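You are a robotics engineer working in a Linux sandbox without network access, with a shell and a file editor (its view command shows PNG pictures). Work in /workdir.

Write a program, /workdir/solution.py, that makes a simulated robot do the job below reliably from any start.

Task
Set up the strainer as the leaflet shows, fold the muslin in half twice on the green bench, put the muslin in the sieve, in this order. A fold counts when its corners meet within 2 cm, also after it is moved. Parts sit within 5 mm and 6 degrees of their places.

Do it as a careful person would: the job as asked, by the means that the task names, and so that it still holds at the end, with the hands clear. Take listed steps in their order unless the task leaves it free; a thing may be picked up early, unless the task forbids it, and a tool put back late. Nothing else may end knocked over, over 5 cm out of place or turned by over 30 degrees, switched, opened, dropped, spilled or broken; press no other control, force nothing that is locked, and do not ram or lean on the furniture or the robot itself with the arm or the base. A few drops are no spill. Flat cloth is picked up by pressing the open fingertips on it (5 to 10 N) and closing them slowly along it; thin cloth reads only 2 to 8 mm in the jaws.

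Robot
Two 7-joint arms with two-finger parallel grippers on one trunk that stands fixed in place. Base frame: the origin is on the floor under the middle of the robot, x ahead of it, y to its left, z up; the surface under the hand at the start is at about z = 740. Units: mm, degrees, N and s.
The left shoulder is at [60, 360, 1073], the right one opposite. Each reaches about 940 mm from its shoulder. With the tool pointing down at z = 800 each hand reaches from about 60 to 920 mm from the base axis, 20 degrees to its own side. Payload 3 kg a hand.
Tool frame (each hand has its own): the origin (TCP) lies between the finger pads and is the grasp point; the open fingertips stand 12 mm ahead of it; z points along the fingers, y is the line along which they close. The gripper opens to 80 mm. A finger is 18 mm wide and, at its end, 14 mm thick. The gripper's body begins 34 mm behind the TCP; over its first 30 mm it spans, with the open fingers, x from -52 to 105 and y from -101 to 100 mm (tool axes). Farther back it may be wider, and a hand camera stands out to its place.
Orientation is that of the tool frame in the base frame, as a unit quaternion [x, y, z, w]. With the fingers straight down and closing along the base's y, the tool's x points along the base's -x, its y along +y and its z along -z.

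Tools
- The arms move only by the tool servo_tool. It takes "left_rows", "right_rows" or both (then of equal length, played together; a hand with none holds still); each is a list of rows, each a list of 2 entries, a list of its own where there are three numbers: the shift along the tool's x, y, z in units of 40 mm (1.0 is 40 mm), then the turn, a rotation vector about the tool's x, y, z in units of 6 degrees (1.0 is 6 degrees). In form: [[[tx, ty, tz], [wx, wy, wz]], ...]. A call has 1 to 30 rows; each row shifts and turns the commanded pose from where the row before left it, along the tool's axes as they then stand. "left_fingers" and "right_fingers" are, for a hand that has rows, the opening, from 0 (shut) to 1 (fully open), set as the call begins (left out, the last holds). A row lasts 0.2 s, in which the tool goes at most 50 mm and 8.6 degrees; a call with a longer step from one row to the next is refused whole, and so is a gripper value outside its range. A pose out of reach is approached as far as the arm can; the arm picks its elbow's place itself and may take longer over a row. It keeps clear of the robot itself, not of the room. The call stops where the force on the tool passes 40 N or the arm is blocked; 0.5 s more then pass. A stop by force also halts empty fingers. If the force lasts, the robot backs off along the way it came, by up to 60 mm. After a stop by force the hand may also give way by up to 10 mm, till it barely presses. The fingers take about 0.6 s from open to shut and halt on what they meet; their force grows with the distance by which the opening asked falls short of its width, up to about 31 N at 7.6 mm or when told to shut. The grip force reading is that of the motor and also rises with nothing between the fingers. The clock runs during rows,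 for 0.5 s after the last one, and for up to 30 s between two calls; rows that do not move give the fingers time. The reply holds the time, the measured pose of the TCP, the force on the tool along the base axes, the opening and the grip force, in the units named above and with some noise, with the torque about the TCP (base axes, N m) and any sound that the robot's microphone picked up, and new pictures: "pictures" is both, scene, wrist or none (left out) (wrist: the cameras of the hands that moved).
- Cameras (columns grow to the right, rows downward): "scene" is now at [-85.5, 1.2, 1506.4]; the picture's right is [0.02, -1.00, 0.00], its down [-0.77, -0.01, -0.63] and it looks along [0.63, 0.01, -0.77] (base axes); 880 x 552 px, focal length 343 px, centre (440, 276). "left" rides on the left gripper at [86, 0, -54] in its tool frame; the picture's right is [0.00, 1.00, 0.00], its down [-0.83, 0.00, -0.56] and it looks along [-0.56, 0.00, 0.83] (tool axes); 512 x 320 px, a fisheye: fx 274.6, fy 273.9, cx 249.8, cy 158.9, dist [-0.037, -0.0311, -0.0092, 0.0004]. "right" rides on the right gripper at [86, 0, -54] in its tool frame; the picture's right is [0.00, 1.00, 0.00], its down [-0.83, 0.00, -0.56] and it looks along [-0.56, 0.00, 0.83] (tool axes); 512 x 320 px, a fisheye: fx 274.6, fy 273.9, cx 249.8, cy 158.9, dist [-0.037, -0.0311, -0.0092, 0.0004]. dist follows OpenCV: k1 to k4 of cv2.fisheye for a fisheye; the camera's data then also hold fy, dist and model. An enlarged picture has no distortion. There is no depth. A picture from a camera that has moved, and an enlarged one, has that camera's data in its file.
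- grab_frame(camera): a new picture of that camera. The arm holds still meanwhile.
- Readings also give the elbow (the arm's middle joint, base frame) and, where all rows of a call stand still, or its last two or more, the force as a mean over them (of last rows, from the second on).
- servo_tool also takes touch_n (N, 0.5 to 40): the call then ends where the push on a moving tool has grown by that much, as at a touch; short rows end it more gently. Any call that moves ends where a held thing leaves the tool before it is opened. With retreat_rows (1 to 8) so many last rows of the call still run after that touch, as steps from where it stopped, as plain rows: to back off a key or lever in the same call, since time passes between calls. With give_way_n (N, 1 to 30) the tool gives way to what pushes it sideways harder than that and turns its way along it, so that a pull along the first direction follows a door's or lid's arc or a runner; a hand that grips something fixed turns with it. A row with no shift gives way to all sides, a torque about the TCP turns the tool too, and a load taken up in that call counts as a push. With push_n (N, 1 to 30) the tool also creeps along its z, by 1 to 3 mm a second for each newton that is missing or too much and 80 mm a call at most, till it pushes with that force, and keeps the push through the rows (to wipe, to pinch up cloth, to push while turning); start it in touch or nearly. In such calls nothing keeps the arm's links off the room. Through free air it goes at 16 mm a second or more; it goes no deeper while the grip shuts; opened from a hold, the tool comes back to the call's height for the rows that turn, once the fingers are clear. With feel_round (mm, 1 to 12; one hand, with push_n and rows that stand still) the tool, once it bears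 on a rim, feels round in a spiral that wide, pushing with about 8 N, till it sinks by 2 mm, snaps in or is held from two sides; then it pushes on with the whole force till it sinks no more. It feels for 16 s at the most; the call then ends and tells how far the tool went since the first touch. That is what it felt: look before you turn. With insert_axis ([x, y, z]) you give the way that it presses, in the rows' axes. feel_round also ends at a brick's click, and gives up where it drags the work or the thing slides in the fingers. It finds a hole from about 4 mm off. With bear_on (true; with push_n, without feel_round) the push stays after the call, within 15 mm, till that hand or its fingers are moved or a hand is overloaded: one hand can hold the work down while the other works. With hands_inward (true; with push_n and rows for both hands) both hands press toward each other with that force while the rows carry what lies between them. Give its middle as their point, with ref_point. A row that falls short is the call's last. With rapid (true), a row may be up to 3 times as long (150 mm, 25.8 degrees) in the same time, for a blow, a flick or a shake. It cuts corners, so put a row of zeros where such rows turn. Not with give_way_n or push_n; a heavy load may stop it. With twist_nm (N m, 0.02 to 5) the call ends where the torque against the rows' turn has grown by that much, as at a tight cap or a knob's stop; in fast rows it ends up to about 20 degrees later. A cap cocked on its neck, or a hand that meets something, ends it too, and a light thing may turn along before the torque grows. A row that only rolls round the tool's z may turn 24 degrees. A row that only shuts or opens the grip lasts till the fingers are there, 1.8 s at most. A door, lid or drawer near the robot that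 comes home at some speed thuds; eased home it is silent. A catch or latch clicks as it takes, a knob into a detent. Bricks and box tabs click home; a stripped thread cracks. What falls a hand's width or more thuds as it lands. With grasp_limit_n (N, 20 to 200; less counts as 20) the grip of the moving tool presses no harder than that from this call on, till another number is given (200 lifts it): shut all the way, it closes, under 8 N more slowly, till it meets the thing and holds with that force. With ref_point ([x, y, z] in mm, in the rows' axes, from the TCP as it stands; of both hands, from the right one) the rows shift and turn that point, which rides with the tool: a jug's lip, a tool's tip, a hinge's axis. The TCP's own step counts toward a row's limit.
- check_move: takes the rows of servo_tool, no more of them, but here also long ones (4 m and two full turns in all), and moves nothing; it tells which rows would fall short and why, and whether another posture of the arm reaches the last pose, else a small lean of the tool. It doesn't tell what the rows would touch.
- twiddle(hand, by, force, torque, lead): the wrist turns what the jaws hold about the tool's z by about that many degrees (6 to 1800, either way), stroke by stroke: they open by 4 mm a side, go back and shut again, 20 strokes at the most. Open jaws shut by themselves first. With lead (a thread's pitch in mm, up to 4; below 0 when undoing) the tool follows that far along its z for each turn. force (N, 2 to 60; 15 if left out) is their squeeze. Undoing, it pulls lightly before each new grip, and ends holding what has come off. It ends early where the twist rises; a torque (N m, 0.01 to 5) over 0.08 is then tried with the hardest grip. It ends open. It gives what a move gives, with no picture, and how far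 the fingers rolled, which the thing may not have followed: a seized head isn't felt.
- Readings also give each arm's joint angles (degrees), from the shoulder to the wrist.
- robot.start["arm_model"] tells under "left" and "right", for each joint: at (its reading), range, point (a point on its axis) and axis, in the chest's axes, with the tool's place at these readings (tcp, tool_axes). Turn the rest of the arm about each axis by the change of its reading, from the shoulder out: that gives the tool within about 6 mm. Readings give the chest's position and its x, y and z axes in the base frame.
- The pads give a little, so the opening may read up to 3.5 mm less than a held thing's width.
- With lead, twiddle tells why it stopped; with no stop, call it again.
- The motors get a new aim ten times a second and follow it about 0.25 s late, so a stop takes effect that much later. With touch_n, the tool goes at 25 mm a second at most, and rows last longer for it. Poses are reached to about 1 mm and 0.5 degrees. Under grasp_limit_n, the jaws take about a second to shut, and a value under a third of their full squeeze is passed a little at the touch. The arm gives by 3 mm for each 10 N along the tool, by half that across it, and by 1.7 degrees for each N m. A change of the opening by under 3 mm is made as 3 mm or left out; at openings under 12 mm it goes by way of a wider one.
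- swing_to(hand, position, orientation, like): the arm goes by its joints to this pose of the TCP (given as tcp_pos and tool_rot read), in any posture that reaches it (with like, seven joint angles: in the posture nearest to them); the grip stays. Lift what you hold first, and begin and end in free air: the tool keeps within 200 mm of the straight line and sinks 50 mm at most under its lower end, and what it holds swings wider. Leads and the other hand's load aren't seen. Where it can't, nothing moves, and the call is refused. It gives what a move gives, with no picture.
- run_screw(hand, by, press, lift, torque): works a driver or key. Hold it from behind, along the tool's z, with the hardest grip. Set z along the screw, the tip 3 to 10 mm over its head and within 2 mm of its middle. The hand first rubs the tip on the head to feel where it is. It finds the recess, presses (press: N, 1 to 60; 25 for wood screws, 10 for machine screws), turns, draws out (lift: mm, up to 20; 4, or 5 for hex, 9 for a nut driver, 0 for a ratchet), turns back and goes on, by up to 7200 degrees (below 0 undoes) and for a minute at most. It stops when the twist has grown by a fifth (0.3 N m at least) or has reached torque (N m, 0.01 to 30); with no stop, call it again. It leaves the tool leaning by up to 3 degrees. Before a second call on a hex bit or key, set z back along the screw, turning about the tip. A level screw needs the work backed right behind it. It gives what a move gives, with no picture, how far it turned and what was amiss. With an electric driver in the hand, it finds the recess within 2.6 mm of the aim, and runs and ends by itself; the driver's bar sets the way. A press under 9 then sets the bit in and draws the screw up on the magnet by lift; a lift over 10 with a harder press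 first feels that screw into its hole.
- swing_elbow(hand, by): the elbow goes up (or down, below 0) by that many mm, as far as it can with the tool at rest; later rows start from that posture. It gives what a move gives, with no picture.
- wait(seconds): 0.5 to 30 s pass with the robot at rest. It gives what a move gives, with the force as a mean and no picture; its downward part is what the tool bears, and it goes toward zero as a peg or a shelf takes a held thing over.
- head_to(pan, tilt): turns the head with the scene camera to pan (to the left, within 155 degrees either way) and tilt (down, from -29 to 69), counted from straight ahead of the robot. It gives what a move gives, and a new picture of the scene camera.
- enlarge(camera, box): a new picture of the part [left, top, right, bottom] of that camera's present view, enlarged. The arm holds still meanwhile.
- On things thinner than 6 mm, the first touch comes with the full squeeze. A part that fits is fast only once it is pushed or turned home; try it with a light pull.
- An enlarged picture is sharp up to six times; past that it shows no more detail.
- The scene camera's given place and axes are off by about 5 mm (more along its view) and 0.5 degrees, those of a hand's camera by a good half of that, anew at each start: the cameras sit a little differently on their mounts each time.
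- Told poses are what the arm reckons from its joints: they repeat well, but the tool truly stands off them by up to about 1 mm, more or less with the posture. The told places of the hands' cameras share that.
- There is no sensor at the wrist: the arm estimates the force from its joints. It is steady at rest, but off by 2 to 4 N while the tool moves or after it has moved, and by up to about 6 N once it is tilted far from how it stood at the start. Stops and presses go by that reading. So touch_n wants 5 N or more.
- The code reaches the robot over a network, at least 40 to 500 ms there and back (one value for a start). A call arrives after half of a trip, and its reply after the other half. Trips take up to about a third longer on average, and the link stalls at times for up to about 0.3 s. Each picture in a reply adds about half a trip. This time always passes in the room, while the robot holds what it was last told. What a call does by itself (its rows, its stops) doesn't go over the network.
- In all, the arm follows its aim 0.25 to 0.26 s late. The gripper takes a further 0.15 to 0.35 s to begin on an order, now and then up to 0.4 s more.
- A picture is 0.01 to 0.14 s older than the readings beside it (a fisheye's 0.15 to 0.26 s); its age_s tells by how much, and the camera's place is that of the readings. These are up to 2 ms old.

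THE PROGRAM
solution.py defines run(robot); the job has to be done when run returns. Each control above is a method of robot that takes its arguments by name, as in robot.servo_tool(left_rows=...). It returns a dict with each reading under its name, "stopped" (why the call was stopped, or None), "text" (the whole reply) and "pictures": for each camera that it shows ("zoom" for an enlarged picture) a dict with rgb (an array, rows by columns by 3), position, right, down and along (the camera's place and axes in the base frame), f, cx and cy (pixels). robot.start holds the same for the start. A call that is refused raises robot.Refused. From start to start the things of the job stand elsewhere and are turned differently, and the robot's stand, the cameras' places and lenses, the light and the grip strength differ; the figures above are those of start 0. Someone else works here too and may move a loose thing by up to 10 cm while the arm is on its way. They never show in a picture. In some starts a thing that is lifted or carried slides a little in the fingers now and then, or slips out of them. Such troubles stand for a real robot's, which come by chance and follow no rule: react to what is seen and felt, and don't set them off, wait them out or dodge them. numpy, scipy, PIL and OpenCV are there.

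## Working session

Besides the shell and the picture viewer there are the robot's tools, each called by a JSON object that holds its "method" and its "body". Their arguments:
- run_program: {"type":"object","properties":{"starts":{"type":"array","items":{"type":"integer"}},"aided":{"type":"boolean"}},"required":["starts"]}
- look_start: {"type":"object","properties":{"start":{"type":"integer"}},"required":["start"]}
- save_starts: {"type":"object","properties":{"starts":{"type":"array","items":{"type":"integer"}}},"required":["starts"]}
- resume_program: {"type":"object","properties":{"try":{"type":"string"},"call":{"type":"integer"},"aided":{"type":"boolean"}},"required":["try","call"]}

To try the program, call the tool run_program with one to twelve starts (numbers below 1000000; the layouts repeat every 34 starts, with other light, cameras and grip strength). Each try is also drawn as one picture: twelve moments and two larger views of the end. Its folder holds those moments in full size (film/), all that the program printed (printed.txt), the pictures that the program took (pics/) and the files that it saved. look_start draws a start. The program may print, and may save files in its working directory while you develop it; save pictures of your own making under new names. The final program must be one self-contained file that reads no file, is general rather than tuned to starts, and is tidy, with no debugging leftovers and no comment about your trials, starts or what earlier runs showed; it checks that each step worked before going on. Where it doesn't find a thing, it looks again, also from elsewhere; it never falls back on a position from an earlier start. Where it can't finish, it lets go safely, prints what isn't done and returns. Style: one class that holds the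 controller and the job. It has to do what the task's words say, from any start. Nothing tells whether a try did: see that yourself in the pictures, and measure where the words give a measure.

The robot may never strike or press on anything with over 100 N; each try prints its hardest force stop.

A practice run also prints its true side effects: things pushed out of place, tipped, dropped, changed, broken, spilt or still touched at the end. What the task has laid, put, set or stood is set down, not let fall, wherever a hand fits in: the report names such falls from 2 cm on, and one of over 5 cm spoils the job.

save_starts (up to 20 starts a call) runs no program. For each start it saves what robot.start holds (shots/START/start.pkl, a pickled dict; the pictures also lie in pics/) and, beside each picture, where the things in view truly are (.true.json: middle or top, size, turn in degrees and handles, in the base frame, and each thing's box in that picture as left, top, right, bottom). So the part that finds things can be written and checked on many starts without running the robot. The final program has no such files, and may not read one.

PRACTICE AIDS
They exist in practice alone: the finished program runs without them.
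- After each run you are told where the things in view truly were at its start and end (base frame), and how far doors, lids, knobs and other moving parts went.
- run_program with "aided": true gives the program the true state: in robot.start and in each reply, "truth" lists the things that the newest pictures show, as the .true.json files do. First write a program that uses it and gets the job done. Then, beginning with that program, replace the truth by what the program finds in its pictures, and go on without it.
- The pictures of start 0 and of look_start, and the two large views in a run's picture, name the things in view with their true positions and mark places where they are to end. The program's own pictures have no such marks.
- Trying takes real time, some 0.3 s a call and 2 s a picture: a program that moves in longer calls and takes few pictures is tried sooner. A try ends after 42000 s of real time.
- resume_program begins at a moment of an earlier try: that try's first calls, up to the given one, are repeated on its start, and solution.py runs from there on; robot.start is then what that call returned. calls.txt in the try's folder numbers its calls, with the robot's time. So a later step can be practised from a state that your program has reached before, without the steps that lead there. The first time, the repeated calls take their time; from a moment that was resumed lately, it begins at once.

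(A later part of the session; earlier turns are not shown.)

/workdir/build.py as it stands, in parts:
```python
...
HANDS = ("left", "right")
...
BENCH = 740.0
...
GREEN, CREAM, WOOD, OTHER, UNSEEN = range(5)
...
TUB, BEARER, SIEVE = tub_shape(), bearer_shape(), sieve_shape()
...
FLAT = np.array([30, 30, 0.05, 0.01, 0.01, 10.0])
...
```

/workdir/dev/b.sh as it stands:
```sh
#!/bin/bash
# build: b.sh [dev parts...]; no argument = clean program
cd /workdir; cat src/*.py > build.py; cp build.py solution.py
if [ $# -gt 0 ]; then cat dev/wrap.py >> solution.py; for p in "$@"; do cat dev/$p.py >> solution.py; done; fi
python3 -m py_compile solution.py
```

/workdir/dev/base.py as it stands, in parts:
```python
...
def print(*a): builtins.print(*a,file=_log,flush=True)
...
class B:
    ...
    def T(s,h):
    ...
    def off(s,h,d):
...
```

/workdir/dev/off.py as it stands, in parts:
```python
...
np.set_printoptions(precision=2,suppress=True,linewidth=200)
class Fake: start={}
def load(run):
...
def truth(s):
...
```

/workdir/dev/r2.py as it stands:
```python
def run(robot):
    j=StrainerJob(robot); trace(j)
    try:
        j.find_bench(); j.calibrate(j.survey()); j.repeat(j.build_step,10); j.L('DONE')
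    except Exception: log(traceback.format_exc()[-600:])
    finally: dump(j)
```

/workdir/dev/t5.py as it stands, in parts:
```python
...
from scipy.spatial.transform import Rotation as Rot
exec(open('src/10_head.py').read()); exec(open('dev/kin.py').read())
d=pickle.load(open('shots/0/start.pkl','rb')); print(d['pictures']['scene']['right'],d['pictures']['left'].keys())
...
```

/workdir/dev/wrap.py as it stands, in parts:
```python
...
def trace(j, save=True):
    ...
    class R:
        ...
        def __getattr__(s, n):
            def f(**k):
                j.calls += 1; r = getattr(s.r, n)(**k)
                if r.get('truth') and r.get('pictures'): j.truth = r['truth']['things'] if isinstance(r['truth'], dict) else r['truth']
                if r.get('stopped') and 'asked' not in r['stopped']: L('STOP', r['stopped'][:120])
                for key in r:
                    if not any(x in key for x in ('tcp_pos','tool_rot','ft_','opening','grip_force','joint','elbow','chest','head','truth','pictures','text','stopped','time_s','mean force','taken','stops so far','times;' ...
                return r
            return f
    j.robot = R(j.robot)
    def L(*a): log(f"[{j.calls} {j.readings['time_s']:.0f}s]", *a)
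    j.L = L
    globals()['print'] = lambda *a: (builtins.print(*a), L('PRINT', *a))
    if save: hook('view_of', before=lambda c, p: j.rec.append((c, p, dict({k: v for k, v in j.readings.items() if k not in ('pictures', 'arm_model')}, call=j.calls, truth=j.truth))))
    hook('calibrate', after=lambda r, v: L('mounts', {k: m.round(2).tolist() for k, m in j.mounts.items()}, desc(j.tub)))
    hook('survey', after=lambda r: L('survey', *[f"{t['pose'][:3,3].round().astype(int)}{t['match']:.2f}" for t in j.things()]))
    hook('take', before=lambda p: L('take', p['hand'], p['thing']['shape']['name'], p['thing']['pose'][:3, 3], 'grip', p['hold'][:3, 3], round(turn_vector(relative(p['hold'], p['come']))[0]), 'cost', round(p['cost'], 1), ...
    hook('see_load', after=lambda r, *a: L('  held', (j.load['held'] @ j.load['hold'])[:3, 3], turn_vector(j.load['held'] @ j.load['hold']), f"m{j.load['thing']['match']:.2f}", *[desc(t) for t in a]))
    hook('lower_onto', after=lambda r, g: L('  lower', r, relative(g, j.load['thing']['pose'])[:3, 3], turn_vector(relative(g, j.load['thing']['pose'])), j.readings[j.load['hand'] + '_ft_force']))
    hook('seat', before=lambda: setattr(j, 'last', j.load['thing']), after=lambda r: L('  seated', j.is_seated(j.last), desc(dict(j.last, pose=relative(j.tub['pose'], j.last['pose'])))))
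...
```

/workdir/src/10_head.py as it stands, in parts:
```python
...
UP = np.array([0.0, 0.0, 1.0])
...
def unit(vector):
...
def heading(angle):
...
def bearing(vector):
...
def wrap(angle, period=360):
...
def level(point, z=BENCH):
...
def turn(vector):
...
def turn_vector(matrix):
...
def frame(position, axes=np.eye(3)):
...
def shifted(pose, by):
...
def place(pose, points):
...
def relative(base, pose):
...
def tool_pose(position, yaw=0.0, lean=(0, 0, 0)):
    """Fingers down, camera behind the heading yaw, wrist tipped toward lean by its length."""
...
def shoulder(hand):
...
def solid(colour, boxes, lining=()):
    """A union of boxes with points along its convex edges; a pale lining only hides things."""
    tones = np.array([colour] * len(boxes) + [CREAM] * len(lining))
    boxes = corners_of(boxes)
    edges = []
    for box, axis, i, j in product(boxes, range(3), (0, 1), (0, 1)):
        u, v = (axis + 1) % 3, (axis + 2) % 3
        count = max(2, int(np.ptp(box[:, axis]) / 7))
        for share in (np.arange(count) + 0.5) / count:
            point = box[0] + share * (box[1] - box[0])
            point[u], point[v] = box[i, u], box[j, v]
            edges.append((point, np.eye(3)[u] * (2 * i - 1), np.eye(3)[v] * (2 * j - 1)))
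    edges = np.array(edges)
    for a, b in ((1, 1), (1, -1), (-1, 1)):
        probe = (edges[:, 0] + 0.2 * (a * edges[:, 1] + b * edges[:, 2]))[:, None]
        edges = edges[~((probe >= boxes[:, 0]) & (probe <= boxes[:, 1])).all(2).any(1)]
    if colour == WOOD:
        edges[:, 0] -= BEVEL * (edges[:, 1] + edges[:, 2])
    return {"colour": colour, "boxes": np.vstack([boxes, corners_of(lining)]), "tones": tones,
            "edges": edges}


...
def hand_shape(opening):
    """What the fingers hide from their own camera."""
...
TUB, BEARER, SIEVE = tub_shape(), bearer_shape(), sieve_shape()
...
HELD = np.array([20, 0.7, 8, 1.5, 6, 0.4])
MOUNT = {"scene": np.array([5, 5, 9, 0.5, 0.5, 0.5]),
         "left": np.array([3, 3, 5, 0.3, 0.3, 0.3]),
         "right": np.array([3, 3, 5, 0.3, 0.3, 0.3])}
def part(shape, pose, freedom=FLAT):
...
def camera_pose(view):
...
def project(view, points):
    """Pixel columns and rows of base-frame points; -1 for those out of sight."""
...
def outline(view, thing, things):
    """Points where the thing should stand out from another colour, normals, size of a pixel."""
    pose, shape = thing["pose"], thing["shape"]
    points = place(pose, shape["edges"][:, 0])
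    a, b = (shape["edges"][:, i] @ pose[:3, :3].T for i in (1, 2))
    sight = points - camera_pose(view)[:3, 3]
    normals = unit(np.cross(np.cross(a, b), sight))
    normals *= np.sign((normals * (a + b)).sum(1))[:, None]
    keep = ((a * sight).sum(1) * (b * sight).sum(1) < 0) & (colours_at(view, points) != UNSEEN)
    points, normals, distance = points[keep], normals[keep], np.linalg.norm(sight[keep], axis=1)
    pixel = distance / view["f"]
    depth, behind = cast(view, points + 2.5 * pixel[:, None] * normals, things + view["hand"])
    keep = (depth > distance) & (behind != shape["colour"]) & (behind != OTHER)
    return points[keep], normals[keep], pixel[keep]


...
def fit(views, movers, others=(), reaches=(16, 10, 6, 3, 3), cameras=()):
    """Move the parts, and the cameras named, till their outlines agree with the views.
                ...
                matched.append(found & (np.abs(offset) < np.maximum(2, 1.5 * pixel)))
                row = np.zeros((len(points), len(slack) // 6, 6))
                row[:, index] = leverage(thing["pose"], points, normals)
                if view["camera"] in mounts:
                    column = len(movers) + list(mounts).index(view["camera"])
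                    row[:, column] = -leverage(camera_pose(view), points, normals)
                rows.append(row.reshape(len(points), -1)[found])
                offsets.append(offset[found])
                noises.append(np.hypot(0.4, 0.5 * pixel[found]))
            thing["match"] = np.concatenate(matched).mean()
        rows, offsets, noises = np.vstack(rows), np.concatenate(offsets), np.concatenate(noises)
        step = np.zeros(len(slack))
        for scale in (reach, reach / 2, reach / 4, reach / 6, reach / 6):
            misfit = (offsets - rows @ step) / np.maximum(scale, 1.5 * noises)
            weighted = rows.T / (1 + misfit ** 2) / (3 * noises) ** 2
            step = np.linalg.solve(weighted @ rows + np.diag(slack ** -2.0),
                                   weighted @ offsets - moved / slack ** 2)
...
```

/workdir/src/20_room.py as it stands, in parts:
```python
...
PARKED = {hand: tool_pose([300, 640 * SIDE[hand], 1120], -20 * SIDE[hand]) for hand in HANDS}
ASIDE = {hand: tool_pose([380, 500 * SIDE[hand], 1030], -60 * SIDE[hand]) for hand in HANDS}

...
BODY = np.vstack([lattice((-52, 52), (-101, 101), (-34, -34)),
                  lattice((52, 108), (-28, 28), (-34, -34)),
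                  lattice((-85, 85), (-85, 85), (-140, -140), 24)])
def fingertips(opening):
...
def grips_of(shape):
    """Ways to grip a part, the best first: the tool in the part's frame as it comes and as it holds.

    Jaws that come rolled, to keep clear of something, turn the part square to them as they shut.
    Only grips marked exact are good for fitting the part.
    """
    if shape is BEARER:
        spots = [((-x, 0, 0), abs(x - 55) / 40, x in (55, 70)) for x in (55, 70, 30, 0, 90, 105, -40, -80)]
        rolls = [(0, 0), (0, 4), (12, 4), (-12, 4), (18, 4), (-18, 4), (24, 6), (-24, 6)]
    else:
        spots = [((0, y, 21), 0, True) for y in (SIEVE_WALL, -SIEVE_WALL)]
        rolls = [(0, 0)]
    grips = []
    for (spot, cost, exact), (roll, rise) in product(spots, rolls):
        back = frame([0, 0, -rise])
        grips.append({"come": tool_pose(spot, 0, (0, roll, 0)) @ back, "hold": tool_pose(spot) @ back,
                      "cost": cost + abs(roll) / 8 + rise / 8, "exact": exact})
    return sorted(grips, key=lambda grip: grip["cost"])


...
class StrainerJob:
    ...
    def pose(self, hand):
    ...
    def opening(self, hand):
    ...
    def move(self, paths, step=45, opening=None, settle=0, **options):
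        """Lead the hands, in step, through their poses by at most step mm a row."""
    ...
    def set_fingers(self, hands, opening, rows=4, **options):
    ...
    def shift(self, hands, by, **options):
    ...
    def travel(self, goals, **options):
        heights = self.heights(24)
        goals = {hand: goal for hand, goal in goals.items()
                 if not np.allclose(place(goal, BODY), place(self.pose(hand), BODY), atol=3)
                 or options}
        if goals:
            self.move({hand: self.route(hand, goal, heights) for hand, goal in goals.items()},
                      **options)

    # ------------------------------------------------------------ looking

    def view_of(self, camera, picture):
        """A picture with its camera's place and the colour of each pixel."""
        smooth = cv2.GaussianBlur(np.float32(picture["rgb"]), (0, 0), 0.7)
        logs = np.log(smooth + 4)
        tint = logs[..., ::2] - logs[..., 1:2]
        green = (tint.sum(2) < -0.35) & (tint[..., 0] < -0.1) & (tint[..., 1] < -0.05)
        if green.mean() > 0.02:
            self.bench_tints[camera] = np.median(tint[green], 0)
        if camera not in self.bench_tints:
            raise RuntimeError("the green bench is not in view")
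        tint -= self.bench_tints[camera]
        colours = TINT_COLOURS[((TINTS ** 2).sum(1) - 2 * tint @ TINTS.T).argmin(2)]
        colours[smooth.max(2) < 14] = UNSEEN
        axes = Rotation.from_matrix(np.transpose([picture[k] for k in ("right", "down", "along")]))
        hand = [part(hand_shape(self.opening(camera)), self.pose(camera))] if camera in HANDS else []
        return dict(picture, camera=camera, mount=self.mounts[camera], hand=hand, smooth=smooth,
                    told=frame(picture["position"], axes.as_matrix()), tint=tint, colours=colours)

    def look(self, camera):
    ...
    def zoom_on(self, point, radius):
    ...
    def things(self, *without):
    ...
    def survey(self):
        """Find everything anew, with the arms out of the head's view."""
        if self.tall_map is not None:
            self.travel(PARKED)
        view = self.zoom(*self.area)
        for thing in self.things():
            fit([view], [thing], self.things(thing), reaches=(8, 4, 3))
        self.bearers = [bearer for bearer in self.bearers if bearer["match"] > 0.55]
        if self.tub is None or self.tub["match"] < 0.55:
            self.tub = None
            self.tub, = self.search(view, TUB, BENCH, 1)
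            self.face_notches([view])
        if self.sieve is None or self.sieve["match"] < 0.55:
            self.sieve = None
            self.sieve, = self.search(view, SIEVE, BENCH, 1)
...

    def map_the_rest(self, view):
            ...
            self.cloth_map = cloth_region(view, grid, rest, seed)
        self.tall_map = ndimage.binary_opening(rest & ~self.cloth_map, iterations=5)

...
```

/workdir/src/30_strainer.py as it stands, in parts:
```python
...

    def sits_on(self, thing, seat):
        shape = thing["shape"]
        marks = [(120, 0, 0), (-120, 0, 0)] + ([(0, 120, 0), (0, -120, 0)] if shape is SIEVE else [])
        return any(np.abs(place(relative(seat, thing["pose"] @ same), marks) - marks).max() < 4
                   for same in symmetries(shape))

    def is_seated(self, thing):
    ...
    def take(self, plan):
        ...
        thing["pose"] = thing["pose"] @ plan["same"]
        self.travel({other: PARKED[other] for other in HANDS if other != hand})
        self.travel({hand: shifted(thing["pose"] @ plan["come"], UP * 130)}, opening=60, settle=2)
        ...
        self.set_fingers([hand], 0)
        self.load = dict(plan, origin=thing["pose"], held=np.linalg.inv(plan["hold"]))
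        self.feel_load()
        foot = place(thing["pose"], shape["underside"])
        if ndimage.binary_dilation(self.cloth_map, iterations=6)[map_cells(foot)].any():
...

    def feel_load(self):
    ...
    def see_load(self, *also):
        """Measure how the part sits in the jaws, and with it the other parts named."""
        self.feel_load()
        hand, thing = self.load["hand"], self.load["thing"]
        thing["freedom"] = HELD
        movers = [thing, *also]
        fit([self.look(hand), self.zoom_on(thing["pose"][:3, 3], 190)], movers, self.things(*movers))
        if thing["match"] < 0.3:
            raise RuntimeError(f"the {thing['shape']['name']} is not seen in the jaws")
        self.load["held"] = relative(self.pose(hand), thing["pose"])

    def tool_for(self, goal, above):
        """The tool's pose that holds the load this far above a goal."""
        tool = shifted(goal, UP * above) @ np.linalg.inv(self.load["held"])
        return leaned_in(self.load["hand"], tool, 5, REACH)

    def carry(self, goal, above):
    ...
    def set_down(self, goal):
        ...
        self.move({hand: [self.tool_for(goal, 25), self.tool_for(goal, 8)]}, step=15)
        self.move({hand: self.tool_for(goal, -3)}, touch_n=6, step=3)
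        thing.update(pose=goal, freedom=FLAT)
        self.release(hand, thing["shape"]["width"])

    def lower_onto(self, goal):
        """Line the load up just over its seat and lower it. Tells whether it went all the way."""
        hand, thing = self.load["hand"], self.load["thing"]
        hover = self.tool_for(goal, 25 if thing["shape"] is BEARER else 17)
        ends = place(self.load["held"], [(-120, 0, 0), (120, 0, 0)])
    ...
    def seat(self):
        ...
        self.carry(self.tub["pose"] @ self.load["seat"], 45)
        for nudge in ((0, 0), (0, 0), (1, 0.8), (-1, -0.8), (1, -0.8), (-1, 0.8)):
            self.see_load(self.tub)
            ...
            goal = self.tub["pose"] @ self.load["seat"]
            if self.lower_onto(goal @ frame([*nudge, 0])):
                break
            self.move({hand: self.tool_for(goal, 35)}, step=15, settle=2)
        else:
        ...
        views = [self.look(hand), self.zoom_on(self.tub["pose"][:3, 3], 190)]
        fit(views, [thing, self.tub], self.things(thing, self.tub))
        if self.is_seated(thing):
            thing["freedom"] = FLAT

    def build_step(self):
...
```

View /workdir/view/a.png

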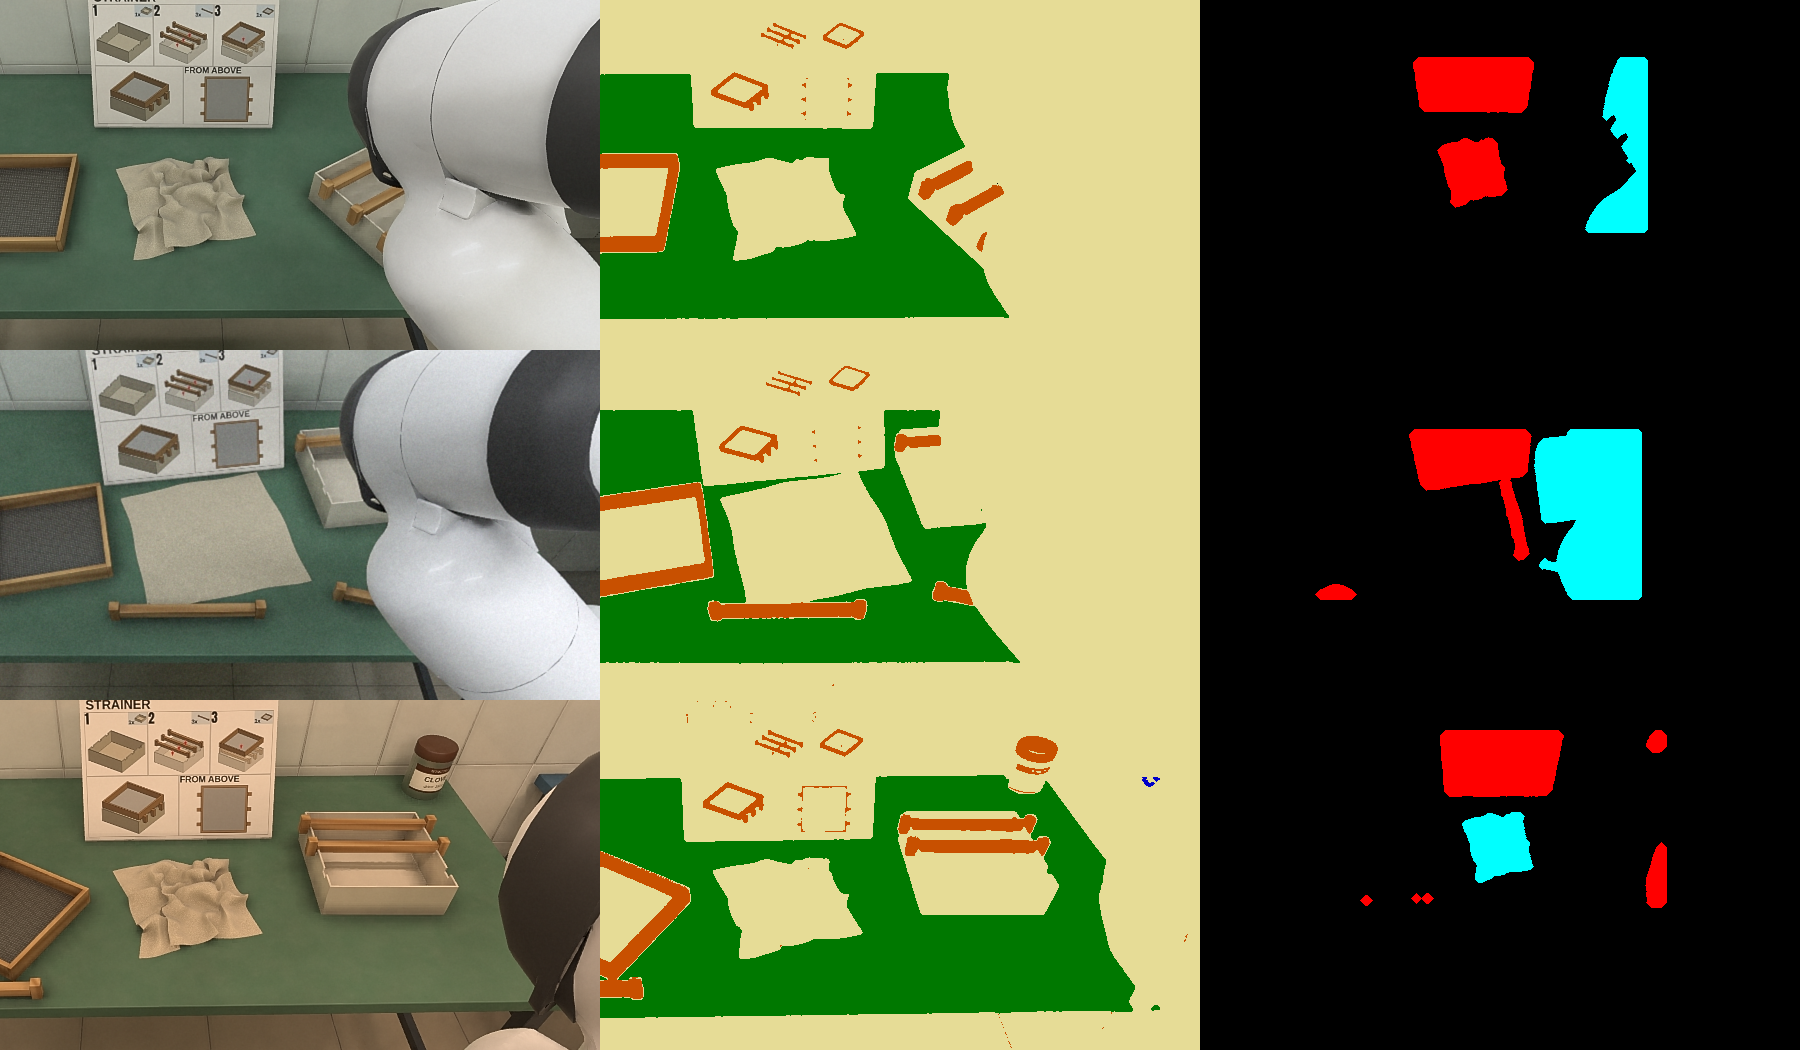

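```bash
cd /workdir && python3 - <<'E'
import pickle,numpy as np
for s in (7,22):
    for c,p,r in pickle.load(open(f'runs/033_start{s}/rec.pkl','rb')):
        if c=='right' and r['call'] not in range(26,34) and r['call'] not in range(68,84) or r['right_tcp_pos'][2]>1110 and r['call'] not in (3,36,37,38,39,41,42,43): print(s,r['call'],np.int32(r['right_tcp_pos']),np.int32(r['right_joint angles']),np.int32(r['right_elbow']))
d=pickle.load(open('shots/0/start.pkl','rb')); print(d['arm_model']['right'])
E
```

```text
7 2 [ 301 -639 1120] [-12 -39 -30 143 -19  73 -51] [ -93 -367 1362]
7 6 [ 557 -365 1025] [ -8  -5   7 132   1  53  60] [ 111 -357 1396]
7 9 [ 534 -470 1025] [ -7  -7  -5 134   0  53 -50] [ 101 -372 1397]
7 12 [ 642 -473 1025] [  -8   10   -3  112    0   57 -149] [ 195 -383 1369]
7 14 [ 300 -640 1118] [-35 -34 -12 144  -7  70 -63] [ -44 -308 1378]
7 16 [ 447 -135  889] [  6   2  23 147  -1  30 -60] [ 145 -317 1385]
7 22 [ 617 -331  859] [ 13  20 -10 125   6  33  55] [ 246 -330 1339]
7 37 [ 615 -328  956] [ 15  10 -12 124   2  46  59] [ 194 -340 1370]
7 40 [ 300 -640 1120] [  0 -45 -39 142 -27  77 -44] [-118 -409 1342]
7 42 [ 679 -195  895] [  46   35  -31  101    0   53 -160] [ 257 -216 1289]
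7 49 [ 553 -371  862] [ 71  38 -70 134  54  45  18] [ 201 -179 1304]
7 57 [ 300 -641 1119] [ -8 -41 -34 142 -22  74 -48] [-103 -384 1354]
7 59 [ 678 -194  895] [  36   32  -20  101   -7   54 -155] [ 266 -242 1297]
7 66 [ 553 -372  861] [ 63  27 -61 136  41  37  27] [ 205 -231 1334]
7 87 [ 553 -372  955] [ 83  14 -85 134  22  47  39] [ 152 -284 1376]
7 90 [ 300 -640 1121] [  91   40 -147  142   21   74  -89] [ 101 -204 1357]
7 93 [438 278 887] [100  75 -75  71  71  81 -54] [  82  -38 1130]
7 100 [ 490 -412  859] [ 83  73 -86 143  82  74   0] [ 174  -66 1158]
7 108 [ 488 -409  953] [  87   72 -100  142   70   82    3] [ 153  -68 1185]
7 111 [ 300 -641 1119] [  78   47 -138  142   29   78  -97] [ 152 -184 1333]
22 2 [ 299 -640 1119] [-11 -40 -31 143 -20  74 -50] [ -96 -371 1358]
22 6 [ 680 -309 1025] [  4  15   0 105   0  59  60] [ 222 -347 1356]
22 9 [ 669 -414 1025] [-11  13   6 108  -1  58 -48] [ 211 -379 1362]
22 12 [ 775 -407 1024] [ -17   34   18   77  -10   69 -142] [ 299 -408 1290]
22 14 [ 300 -640 1119] [-47 -33  -1 144  -1  69 -68] [ -15 -282 1382]
22 17 [374 344 885] [-90 -62 136  60  40  70 -35] [ 116  -52 1165]
22 24 [ 819 -418  855] [-154  -66  128   65   50   69 -121] [ 368 -287 1150]
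22 35 [ 301 -641 1120] [-106  -50   44  141   33   80 -100] [ 173 -179 1319]
22 40 [ 301 -641 1120] [-106  -50   44  141   33   80 -100] [ 173 -179 1319]
{'at': [-1.52, -24.37, 0.21, 141.23, 0.07, 63.15, -1.38], 'range': [[-164.0, 164.0], [-99.0, 99.0], [-164.0, 164.0], [6.0, 174.0], [-164.0, 164.0], [-33.0, 179.0], [-209.0, 119.0]], 'point': [[60.0, -360.0, 0.0], [60.0, -360.0, 0.0], [-70.4, -356.5, 287.8], [4.8, -358.2, 321.9], [384.5, -367.2, 222.0], [384.5, -367.2, 222.0], [472.5, -369.3, 115.0]], 'axis': [[0.0, 0.0, 1.0], [0.0265, 0.9996, 0.0], [-0.4126, 0.0109, 0.9109], [0.0231, 0.9997, -0.0015], [0.8919, -0.0213, -0.4517], [0.0237, 0.9997, -0.0005], [0.0, -0.0005, -1.0]], 'slides': [False, False, False, False, False, False, False], 'tcp': [472.5, -369.4, 15.0], 'tool_axes': [[-1.0, -0.0005, 0.0], [-0.0005, 1.0, -0.0005], [0.0, -0.0005, -1.0]]}
```

```bash
cd /workdir && python3 - <<'E'
s=open('src/10_head.py').read()
s=s.replace("count = max(2, int(np.ptp(box[:, axis]) / 7))","count = int(np.ptp(box[:, axis]) / 7) + 3")
s=s.replace("points + 2.5 * pixel[:, None] * normals","points + (2.2 * pixel[:, None] + 0.7) * normals")
s=s.replace("np.hypot(0.4, 0.5 * pixel[found])","np.hypot(0.2, 0.5 * pixel[found])")
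open('src/10_head.py','w').write(s)
E
cat > dev/t8.py <<'E'
exec(open('dev/off.py').read())
for s,calls in ((7,(22,29,37,49,87)),(27,(22,51,64,72)),(21,(23,30,38,49,75)),(22,(24,32))):
    rec=pickle.load(open(f'runs/033_start{s}/rec.pkl','rb'))
    j,V=load(f'033_start{s}'); T=truth(s)
    fit(V[1:8],T,reaches=(30,30,20,12),cameras=['scene']); fit(V[1:8],T,reaches=(10,6,4,3,3),cameras=MOUNT); print(s,T[0]['pose'][:2,3],round(bearing(T[0]['pose'][:3,0]),2),j.mounts['right'])
    for v,(c,p,r) in zip(V,rec):
        if r['call'] in calls and c=='right':
            j.readings=r; low=r['right_tcp_pos'][2]<900
            b=part(BEARER,shifted(j.pose('right')@np.linalg.inv(tool_pose([-55,0,0])),-UP*140*(not low)),HELD); t=part(TUB,T[0]['pose'])
            if s==27 and r['call']>30: t['pose']=frame([607,-311,740],turn(UP*85))
            fit([v],[b,t]); h=relative(j.pose('right'),b['pose'])@tool_pose([-55,0,0])
            print('  ',r['call'],int(r['right_tcp_pos'][2]),t['pose'][:2,3],round(bearing(t['pose'][:3,0]),2),round(t['match'],2),*((h[:3,3],turn_vector(h),round(b['match'],2)) if low else ()))
E
python3 dev/t8.py
```

```text
7 [ 584.15 -417.87] 122.21 [ 2.21 -0.37 10.61 -0.23  0.12 -0.04]
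   22 859 [ 584.4  -417.23] 122.19 0.9 [-0.32  0.88 -1.38] [ 0.16 -0.88  0.28] 0.8
   29 851 [ 584.11 -417.21] 122.13 0.9 [ 0.12  0.58 -0.98] [ 0.21 -0.69  0.14] 0.8
   37 956 [ 583.49 -417.45] 122.27 0.86
   49 862 [ 583.75 -417.22] 122.36 0.7 [ 1.55  0.52 -0.13] [ 0.43 -2.13  0.31] 0.82
   87 955 [ 582.99 -417.53] 122.26 0.91
27 [ 617.5  -315.13] -84.9 [ 0.14 -0.41 -0.12 -0.22  0.04  0.04]
   22 860 [ 616.91 -314.57] -84.8 0.97 [-7.97  0.31  0.66] [ 0.05  0.87 -0.03] 0.9
   51 952 [ 607.2  -310.05] 85.28 0.88
   64 856 [ 606.99 -310.44] 85.26 0.77 [-0.12  0.15  0.49] [-0.08  0.8   0.09] 0.91
   72 951 [ 607.42 -310.49] 85.22 0.78
21 [ 790.15 -481.41] -91.1 [ 0.7   2.39  0.07 -0.04  0.24  0.18]
   23 857 [ 790.23 -482.08] -91.15 0.94 [-1.    0.36  0.78] [0.12 0.77 0.15] 0.91
   30 849 [ 790.83 -481.94] -91.19 0.93 [-0.87  0.53  0.56] [0.16 0.85 0.18] 0.91
   38 952 [ 789.57 -481.72] -91.06 0.92
   49 859 [ 789.74 -480.35] -91.07 0.59 [ 1.04  0.49 -1.44] [ 0.16 -0.55  0.18] 0.83
   75 956 [ 789.82 -480.63] -91.21 0.88
22 [ 737.26 -374.1 ] 97.42 [ 1.25  0.8  -1.63  0.14 -0.44  0.16]
   24 855 [ 735.88 -374.01] 97.46 0.92 [0.68 0.49 0.37] [0.1  0.54 0.19] 0.91
   32 955 [ 736.61 -373.75] 97.46 0.8
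```

```bash
cd /workdir && python3 - <<'E'
s=open('src/20_room.py').read()
s=s.replace('''ASIDE = {''','''PARKED_JOINTS = [-49, -33, 0, 144, 0, 69, -69]
ASIDE = {''')
s=s.replace('''        spots = [((-x, 0, 0), abs(x - 55) / 40, x in (55, 70)) for x in (55, 70, 30, 0, 90, 105, -40, -80)]
''','''        spots = [((-x, 0, 0), abs(x - 62) / 40, x in (62, 75)) for x in (62, 75, 30, 0, 100, -40, -80)]
        spots += [((x, 0, 14), 4, False) for x in (-130, 130)]
''')
s=s.replace('''    # ------------------------------------------------------------ looking
''','''    def park(self, hands=HANDS):
        """Take the arms, elbows included, out of the way and out of the head's view."""
        self.travel({hand: PARKED[hand] for hand in hands})
        for hand in hands:
            if np.abs(np.subtract(self.readings[hand + "_joint angles"], PARKED_JOINTS)).max() > 45:
                self.readings.update(self.robot.swing_to(
                    hand=hand, position=PARKED[hand][:3, 3].tolist(), like=PARKED_JOINTS,
                    orientation=Rotation.from_matrix(PARKED[hand][:3, :3]).as_quat().tolist()))

    def joint_places(self, hand):
        model = self.robot.start["arm_model"][hand]
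        pose = frame(self.readings["chest position"], np.transpose(self.readings["chest axes"]))
        places = []
        for point, axis, zero, angle in zip(model["point"], model["axis"], model["at"],
                                            self.readings[hand + "_joint angles"]):
            places.append(place(pose, point))
            pose = pose @ frame(point, turn(unit(axis) * (angle - zero))) @ frame(np.negative(point))
        return places

    # ------------------------------------------------------------ looking

    def arms_mask(self, view):
        """The pixels of the head's view that the arms may cover."""
        mask = np.zeros(view["colours"].shape, np.uint8)
        ball = unit(list(product((-1, 0, 1), repeat=3)))
        eye = camera_pose(view)
        for hand in HANDS:
            tool = self.pose(hand)
            joints = [level(shoulder(hand)), *self.joint_places(hand), place(tool, [0, 0, -240])]
            clouds = [np.vstack([a + 115 * ball, b + 115 * ball]) for a, b in zip(joints, joints[1:])]
            for cloud in clouds + [place(tool, np.vstack([BODY, fingertips(80)]))]:
                cloud = cloud[(cloud - eye[:3, 3]) @ eye[:3, 2] > 20]
                if len(cloud):
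                    cv2.fillConvexPoly(mask, cv2.convexHull(np.int32(project(view, cloud)).T.copy()), 1)
        return mask > 0
''')
s=s.replace('''        hand = [part(hand_shape(self.opening(camera)), self.pose(camera))] if camera in HANDS else []
        return dict(picture, camera=camera, mount=self.mounts[camera], hand=hand, smooth=smooth,
                    told=frame(picture["position"], axes.as_matrix()), tint=tint, colours=colours)
''','''        view = dict(picture, camera=camera, mount=self.mounts[camera], hand=[], smooth=smooth,
                    told=frame(picture["position"], axes.as_matrix()), colours=colours)
        if camera in HANDS:
            view["hand"] = [part(hand_shape(self.opening(camera)), self.pose(camera))]
        else:
            colours[self.arms_mask(view) & (colours == CREAM)] = UNSEEN
        return view
''')
s=s.replace("            self.travel(PARKED)\n","            self.park()\n")
s=s.replace('''        for thing in self.things():
            fit([view], [thing], self.things(thing), reaches=(8, 4, 3))
''','''        for thing in self.things():
            before = thing["pose"]
            fit([view], [thing], self.things(thing), reaches=(8, 4, 3))
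            if np.abs(place(before, thing["shape"]["edges"][:, 0])
                      - place(thing["pose"], thing["shape"]["edges"][:, 0])).max() < 3:
                thing["pose"] = before
''')
s=s.replace('''        self.tall_map = ndimage.binary_opening(rest & ~self.cloth_map, iterations=5)''','''        if (grid[self.cloth_map, 0] > self.area[1, 0] - 30).any():
            self.cloth_map[:] = False
        self.tall_map = ndimage.binary_opening(rest & ~self.cloth_map, iterations=7)''')
open('src/20_room.py','w').write(s)
s=open('src/30_strainer.py').read()
s=s.replace("self.travel({other: PARKED[other] for other in HANDS if other != hand})","self.park([other for other in HANDS if other != hand])")
s=s.replace('''        self.load = dict(plan, origin=thing["pose"], held=np.linalg.inv(plan["hold"]))
        self.feel_load()
''','''        held = np.linalg.inv(plan["hold"])
        held[[0, 2], 3] = relative(self.pose(hand), thing["pose"])[[0, 2], 3]
        self.load = dict(plan, origin=thing["pose"], held=held, bias=np.eye(4))
        self.see_load()
        bias = relative(self.load["held"], held)
        if np.abs(bias[:3, 3]).max() < 4:
            self.load.update(held=held, bias=bias)
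''')
s=s.replace('''        """Measure how the part sits in the jaws, and with it the other parts named."""
        self.feel_load()
        hand, thing = self.load["hand"], self.load["thing"]
        thing["freedom"] = HELD
        movers = [thing, *also]
        fit([self.look(hand), self.zoom_on(thing["pose"][:3, 3], 190)], movers, self.things(*movers))
        if thing["match"] < 0.3:
            raise RuntimeError(f"the {thing['shape']['name']} is not seen in the jaws")
''','''        """Measure how the part sits in the jaws, and with it the other parts named.

        The bias is what this close view got wrong when the part had just been gripped.
        """
        self.feel_load()
        hand, thing = self.load["hand"], self.load["thing"]
        seen = part(thing["shape"], thing["pose"] @ np.linalg.inv(self.load["bias"]), HELD)
        views = [self.look(hand)]
        if thing["shape"] is SIEVE or not self.load["exact"]:
            views.append(self.zoom_on(thing["pose"][:3, 3], 190))
        fit(views, [seen, *also], self.things(thing, *also))
        if seen["match"] < 0.3:
            raise RuntimeError(f"the {thing['shape']['name']} is not seen in the jaws")
        thing["pose"] = seen["pose"] @ self.load["bias"]
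''')
s=s.replace('''    def lower_onto(self, goal):
        """Line the load up just over its seat and lower it. Tells whether it went all the way."""''','''    def lower_onto(self, goal, stir):
        """Line the load up over its seat and lower it, circling by stir mm. Tells whether it went in."""''')
s=s.replace('''25 if thing["shape"] is BEARER else 17)''','''22 if thing["shape"] is BEARER else 17)''')
s=s.replace('''        self.move({hand: self.tool_for(goal, -3)}, touch_n=6, step=3)
        self.feel_load()
        return self.pose(hand)[2, 3] < self.tool_for(goal, 2.5)[2, 3]
''','''        path = [self.tool_for(goal, z) for z in (18, 15, 13)]
        path += [shifted(self.tool_for(goal, z), heading(110 * z) * stir)
                 for z in np.arange(12, 5, -0.5 if stir else -1.5)]
        path += [self.tool_for(goal, z) for z in (4, 2, 0, -1)]
        self.move({hand: path}, touch_n=5)
        self.set_fingers([hand], 0, rows=1)
        self.see_load()
        return self.sits_on(thing, goal, 5)
''')
s=s.replace('''        for nudge in ((0, 0), (0, 0), (1, 0.8), (-1, -0.8), (1, -0.8), (-1, 0.8)):''','''        for stir in (0, 1, 1.5, 2, 2.5):''').replace("self.lower_onto(goal @ frame([*nudge, 0]))","self.lower_onto(goal, stir)")
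s=s.replace("self.move({hand: self.tool_for(goal, 35)}, step=15, settle=2)","self.shift([hand], UP * 30, step=8, settle=2)")
s=s.replace("def sits_on(self, thing, seat):","def sits_on(self, thing, seat, tolerance=4.0):").replace(".max() < 4\n                   for",".max() < tolerance\n                   for")
s=s.replace('''        fit(views, [thing, self.tub], self.things(thing, self.tub))
        if self.is_seated(thing):
            thing["freedom"] = FLAT
''','''        mounted = [other for other in self.things() if other["pose"][2, 3] > BENCH + 50]
        fit(views, [self.tub, *mounted], self.things(self.tub, *mounted), reaches=(8, 5, 3, 3))
        thing["freedom"] = FLAT
''')
open('src/30_strainer.py','w').write(s)
s=open('dev/wrap.py').read()
s=s.replace("lambda r, g: L('  lower', r,","lambda r, g, st: L('  lower', st, r,").replace("globals()['print'] = lambda *a: (builtins.print(*a), L('PRINT', *a))","globals()['print'] = lambda *a: L('PRINT', *a)").replace("'times;')","'times;','allow a turn')")
open('dev/wrap.py','w').write(s)
s=open('dev/off.py').read()
s=s.replace("class Fake: start={}","class Fake: start={k:v for k,v in pickle.load(open('/workdir/shots/0/start.pkl','rb')).items() if k!='pictures'}")
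open('dev/off.py','w').write(s)
E
sed -i 's/log(traceback.format_exc()\[-600:\])/log(*[l for l in traceback.format_exc().splitlines() if "^" not in l][-3:])/' dev/r2.py; dev/b.sh r2
```

```text
(no output)
```

{"method": "run_program", "body": {"starts": [7,21,22,27]}}

```text
start 7: the program ran to its end; ended at 272 s after 148 calls; force stops 0; side effects: none; picture: runs/036_start7/film.png
truly, at the start (base frame, mm): straining tub middle [584.0, -418.0, 777.0], turned 122.0 degrees; wooden bearer middle [442.0, 334.0, 759.0], turned -94.0 degrees; wooden bearer middle [443.0, -79.0, 759.0], turned -87.0 degrees; wooden bearer middle [623.0, -195.0, 759.0], turned 0.0 degrees; sieve middle [603.0, 350.0, 758.0], turned -90.0 degrees; muslin middle [617.0, 3.0, 750.0], its own corners [[467.0, 98.0, 741.0], [524.0, -136.0, 741.0], [734.0, -93.0, 741.0], [709.0, 152.0, 741.0]], 57% lying open; green bench top [720.0, 0.0, 740.0], turned -90.0 degrees; sieve top [603.0, 350.0, 744.0], turned -90.0 degrees
truly, at the end (base frame, mm): straining tub middle [586.0, -417.0, 777.0], turned 123.0 degrees; wooden bearer middle [523.0, -457.0, 814.0], turned 122.0 degrees; wooden bearer middle [649.0, -377.0, 814.0], turned 123.0 degrees; wooden bearer middle [586.0, -417.0, 814.0], turned 123.0 degrees; sieve middle [586.0, -419.0, 841.0], turned -58.0 degrees; muslin middle [617.0, 3.0, 750.0], its own corners [[467.0, 98.0, 741.0], [524.0, -136.0, 741.0], [734.0, -93.0, 741.0], [709.0, 152.0, 741.0]], 57% lying open; green bench top [720.0, 0.0, 740.0], turned -90.0 degrees; sieve top [586.0, -419.0, 827.0], turned 122.0 degrees

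start 21: the program ran to its end; ended at 374 s after 244 calls; force stops 0; side effects: none; picture: runs/036_start21/film.png
truly, at the start (base frame, mm): straining tub middle [790.0, -482.0, 777.0], turned -91.0 degrees; wooden bearer middle [487.0, 302.0, 759.0], turned 90.0 degrees; wooden bearer middle [514.0, -133.0, 759.0], turned 105.0 degrees; wooden bearer middle [558.0, -467.0, 759.0], turned 102.0 degrees; sieve middle [679.0, 256.0, 758.0], turned 58.0 degrees; muslin middle [717.0, -97.0, 750.0], its own corners [[567.0, -2.0, 741.0], [624.0, -237.0, 741.0], [834.0, -194.0, 741.0], [809.0, 52.0, 741.0]], 57% lying open; green bench top [820.0, -100.0, 740.0], turned -90.0 degrees; sieve top [679.0, 256.0, 744.0], turned 58.0 degrees
truly, at the end (base frame, mm): straining tub middle [791.0, -481.0, 777.0], turned -92.0 degrees; wooden bearer middle [716.0, -479.0, 814.0], turned 88.0 degrees; wooden bearer middle [866.0, -484.0, 814.0], turned -92.0 degrees; wooden bearer middle [791.0, -482.0, 814.0], turned -92.0 degrees; sieve middle [790.0, -484.0, 841.0], turned 88.0 degrees; muslin middle [717.0, -97.0, 750.0], its own corners [[567.0, -2.0, 741.0], [624.0, -237.0, 741.0], [834.0, -194.0, 741.0], [809.0, 52.0, 741.0]], 57% lying open; green bench top [820.0, -100.0, 740.0], turned -90.0 degrees; sieve top [790.0, -484.0, 827.0], turned -92.0 degrees

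start 22: the program ran to its end; ended at 138 s after 82 calls; force stops 0; side effects: none; picture: runs/036_start22/film.png
truly, at the start (base frame, mm): straining tub middle [737.0, -374.0, 777.0], turned 97.0 degrees; wooden bearer middle [375.0, 400.0, 759.0], turned 87.0 degrees; wooden bearer middle [389.0, 16.0, 759.0], turned -89.0 degrees; wooden bearer middle [397.0, -392.0, 759.0], turned -105.0 degrees; sieve middle [567.0, 302.0, 758.0], turned 12.0 degrees; muslin middle [585.0, -29.0, 741.0], its own corners [[398.0, 86.0, 770.0], [467.0, -223.0, 741.0], [780.0, -142.0, 741.0], [692.0, 169.0, 741.0]], 100% lying open; green bench top [670.0, 0.0, 740.0], turned -90.0 degrees; sieve top [567.0, 302.0, 744.0], turned 12.0 degrees; leaflet middle [858.0, 16.0, 873.0], turned -82.0 degrees
truly, at the end (base frame, mm): straining tub middle [737.0, -375.0, 777.0], turned 97.0 degrees; wooden bearer middle [737.0, -375.0, 814.0], turned 97.0 degrees; wooden bearer middle [389.0, 16.0, 759.0], turned -89.0 degrees; wooden bearer middle [811.0, -366.0, 814.0], turned -83.0 degrees; sieve middle [567.0, 302.0, 758.0], turned 12.0 degrees; muslin middle [585.0, -29.0, 741.0], its own corners [[398.0, 86.0, 770.0], [467.0, -223.0, 741.0], [780.0, -142.0, 741.0], [692.0, 169.0, 741.0]], 100% lying open; green bench top [670.0, 0.0, 740.0], turned -90.0 degrees; sieve top [567.0, 302.0, 744.0], turned 12.0 degrees

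start 27: the program ran to its end; ended at 198 s after 127 calls; force stops 0; side effects: none; picture: runs/036_start27/film.png
truly, at the start (base frame, mm): straining tub middle [618.0, -315.0, 777.0], turned -85.0 degrees; wooden bearer middle [360.0, 401.0, 759.0], turned -80.0 degrees; wooden bearer middle [375.0, 72.0, 759.0], turned 87.0 degrees; wooden bearer middle [448.0, -366.0, 759.0], turned -89.0 degrees; sieve middle [589.0, 417.0, 758.0], turned 179.0 degrees; muslin middle [567.0, 3.0, 750.0], its own corners [[417.0, 98.0, 741.0], [474.0, -137.0, 741.0], [684.0, -93.0, 741.0], [659.0, 152.0, 741.0]], 57% lying open; green bench top [670.0, 0.0, 740.0], turned -90.0 degrees; sieve top [589.0, 417.0, 744.0], turned 179.0 degrees; leaflet middle [875.0, -21.0, 873.0], turned -88.0 degrees
truly, at the end (base frame, mm): straining tub middle [618.0, -315.0, 777.0], turned -85.0 degrees; wooden bearer middle [618.0, -315.0, 814.0], turned -85.0 degrees; wooden bearer middle [692.0, -309.0, 814.0], turned 95.0 degrees; wooden bearer middle [543.0, -321.0, 814.0], turned -85.0 degrees; sieve middle [618.0, -314.0, 841.0], turned 95.0 degrees; muslin middle [567.0, 3.0, 750.0], its own corners [[417.0, 98.0, 741.0], [474.0, -137.0, 741.0], [684.0, -93.0, 741.0], [659.0, 152.0, 741.0]], 57% lying open; green bench top [670.0, 0.0, 740.0], turned -90.0 degrees; sieve top [618.0, -314.0, 827.0], turned -85.0 degrees
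```

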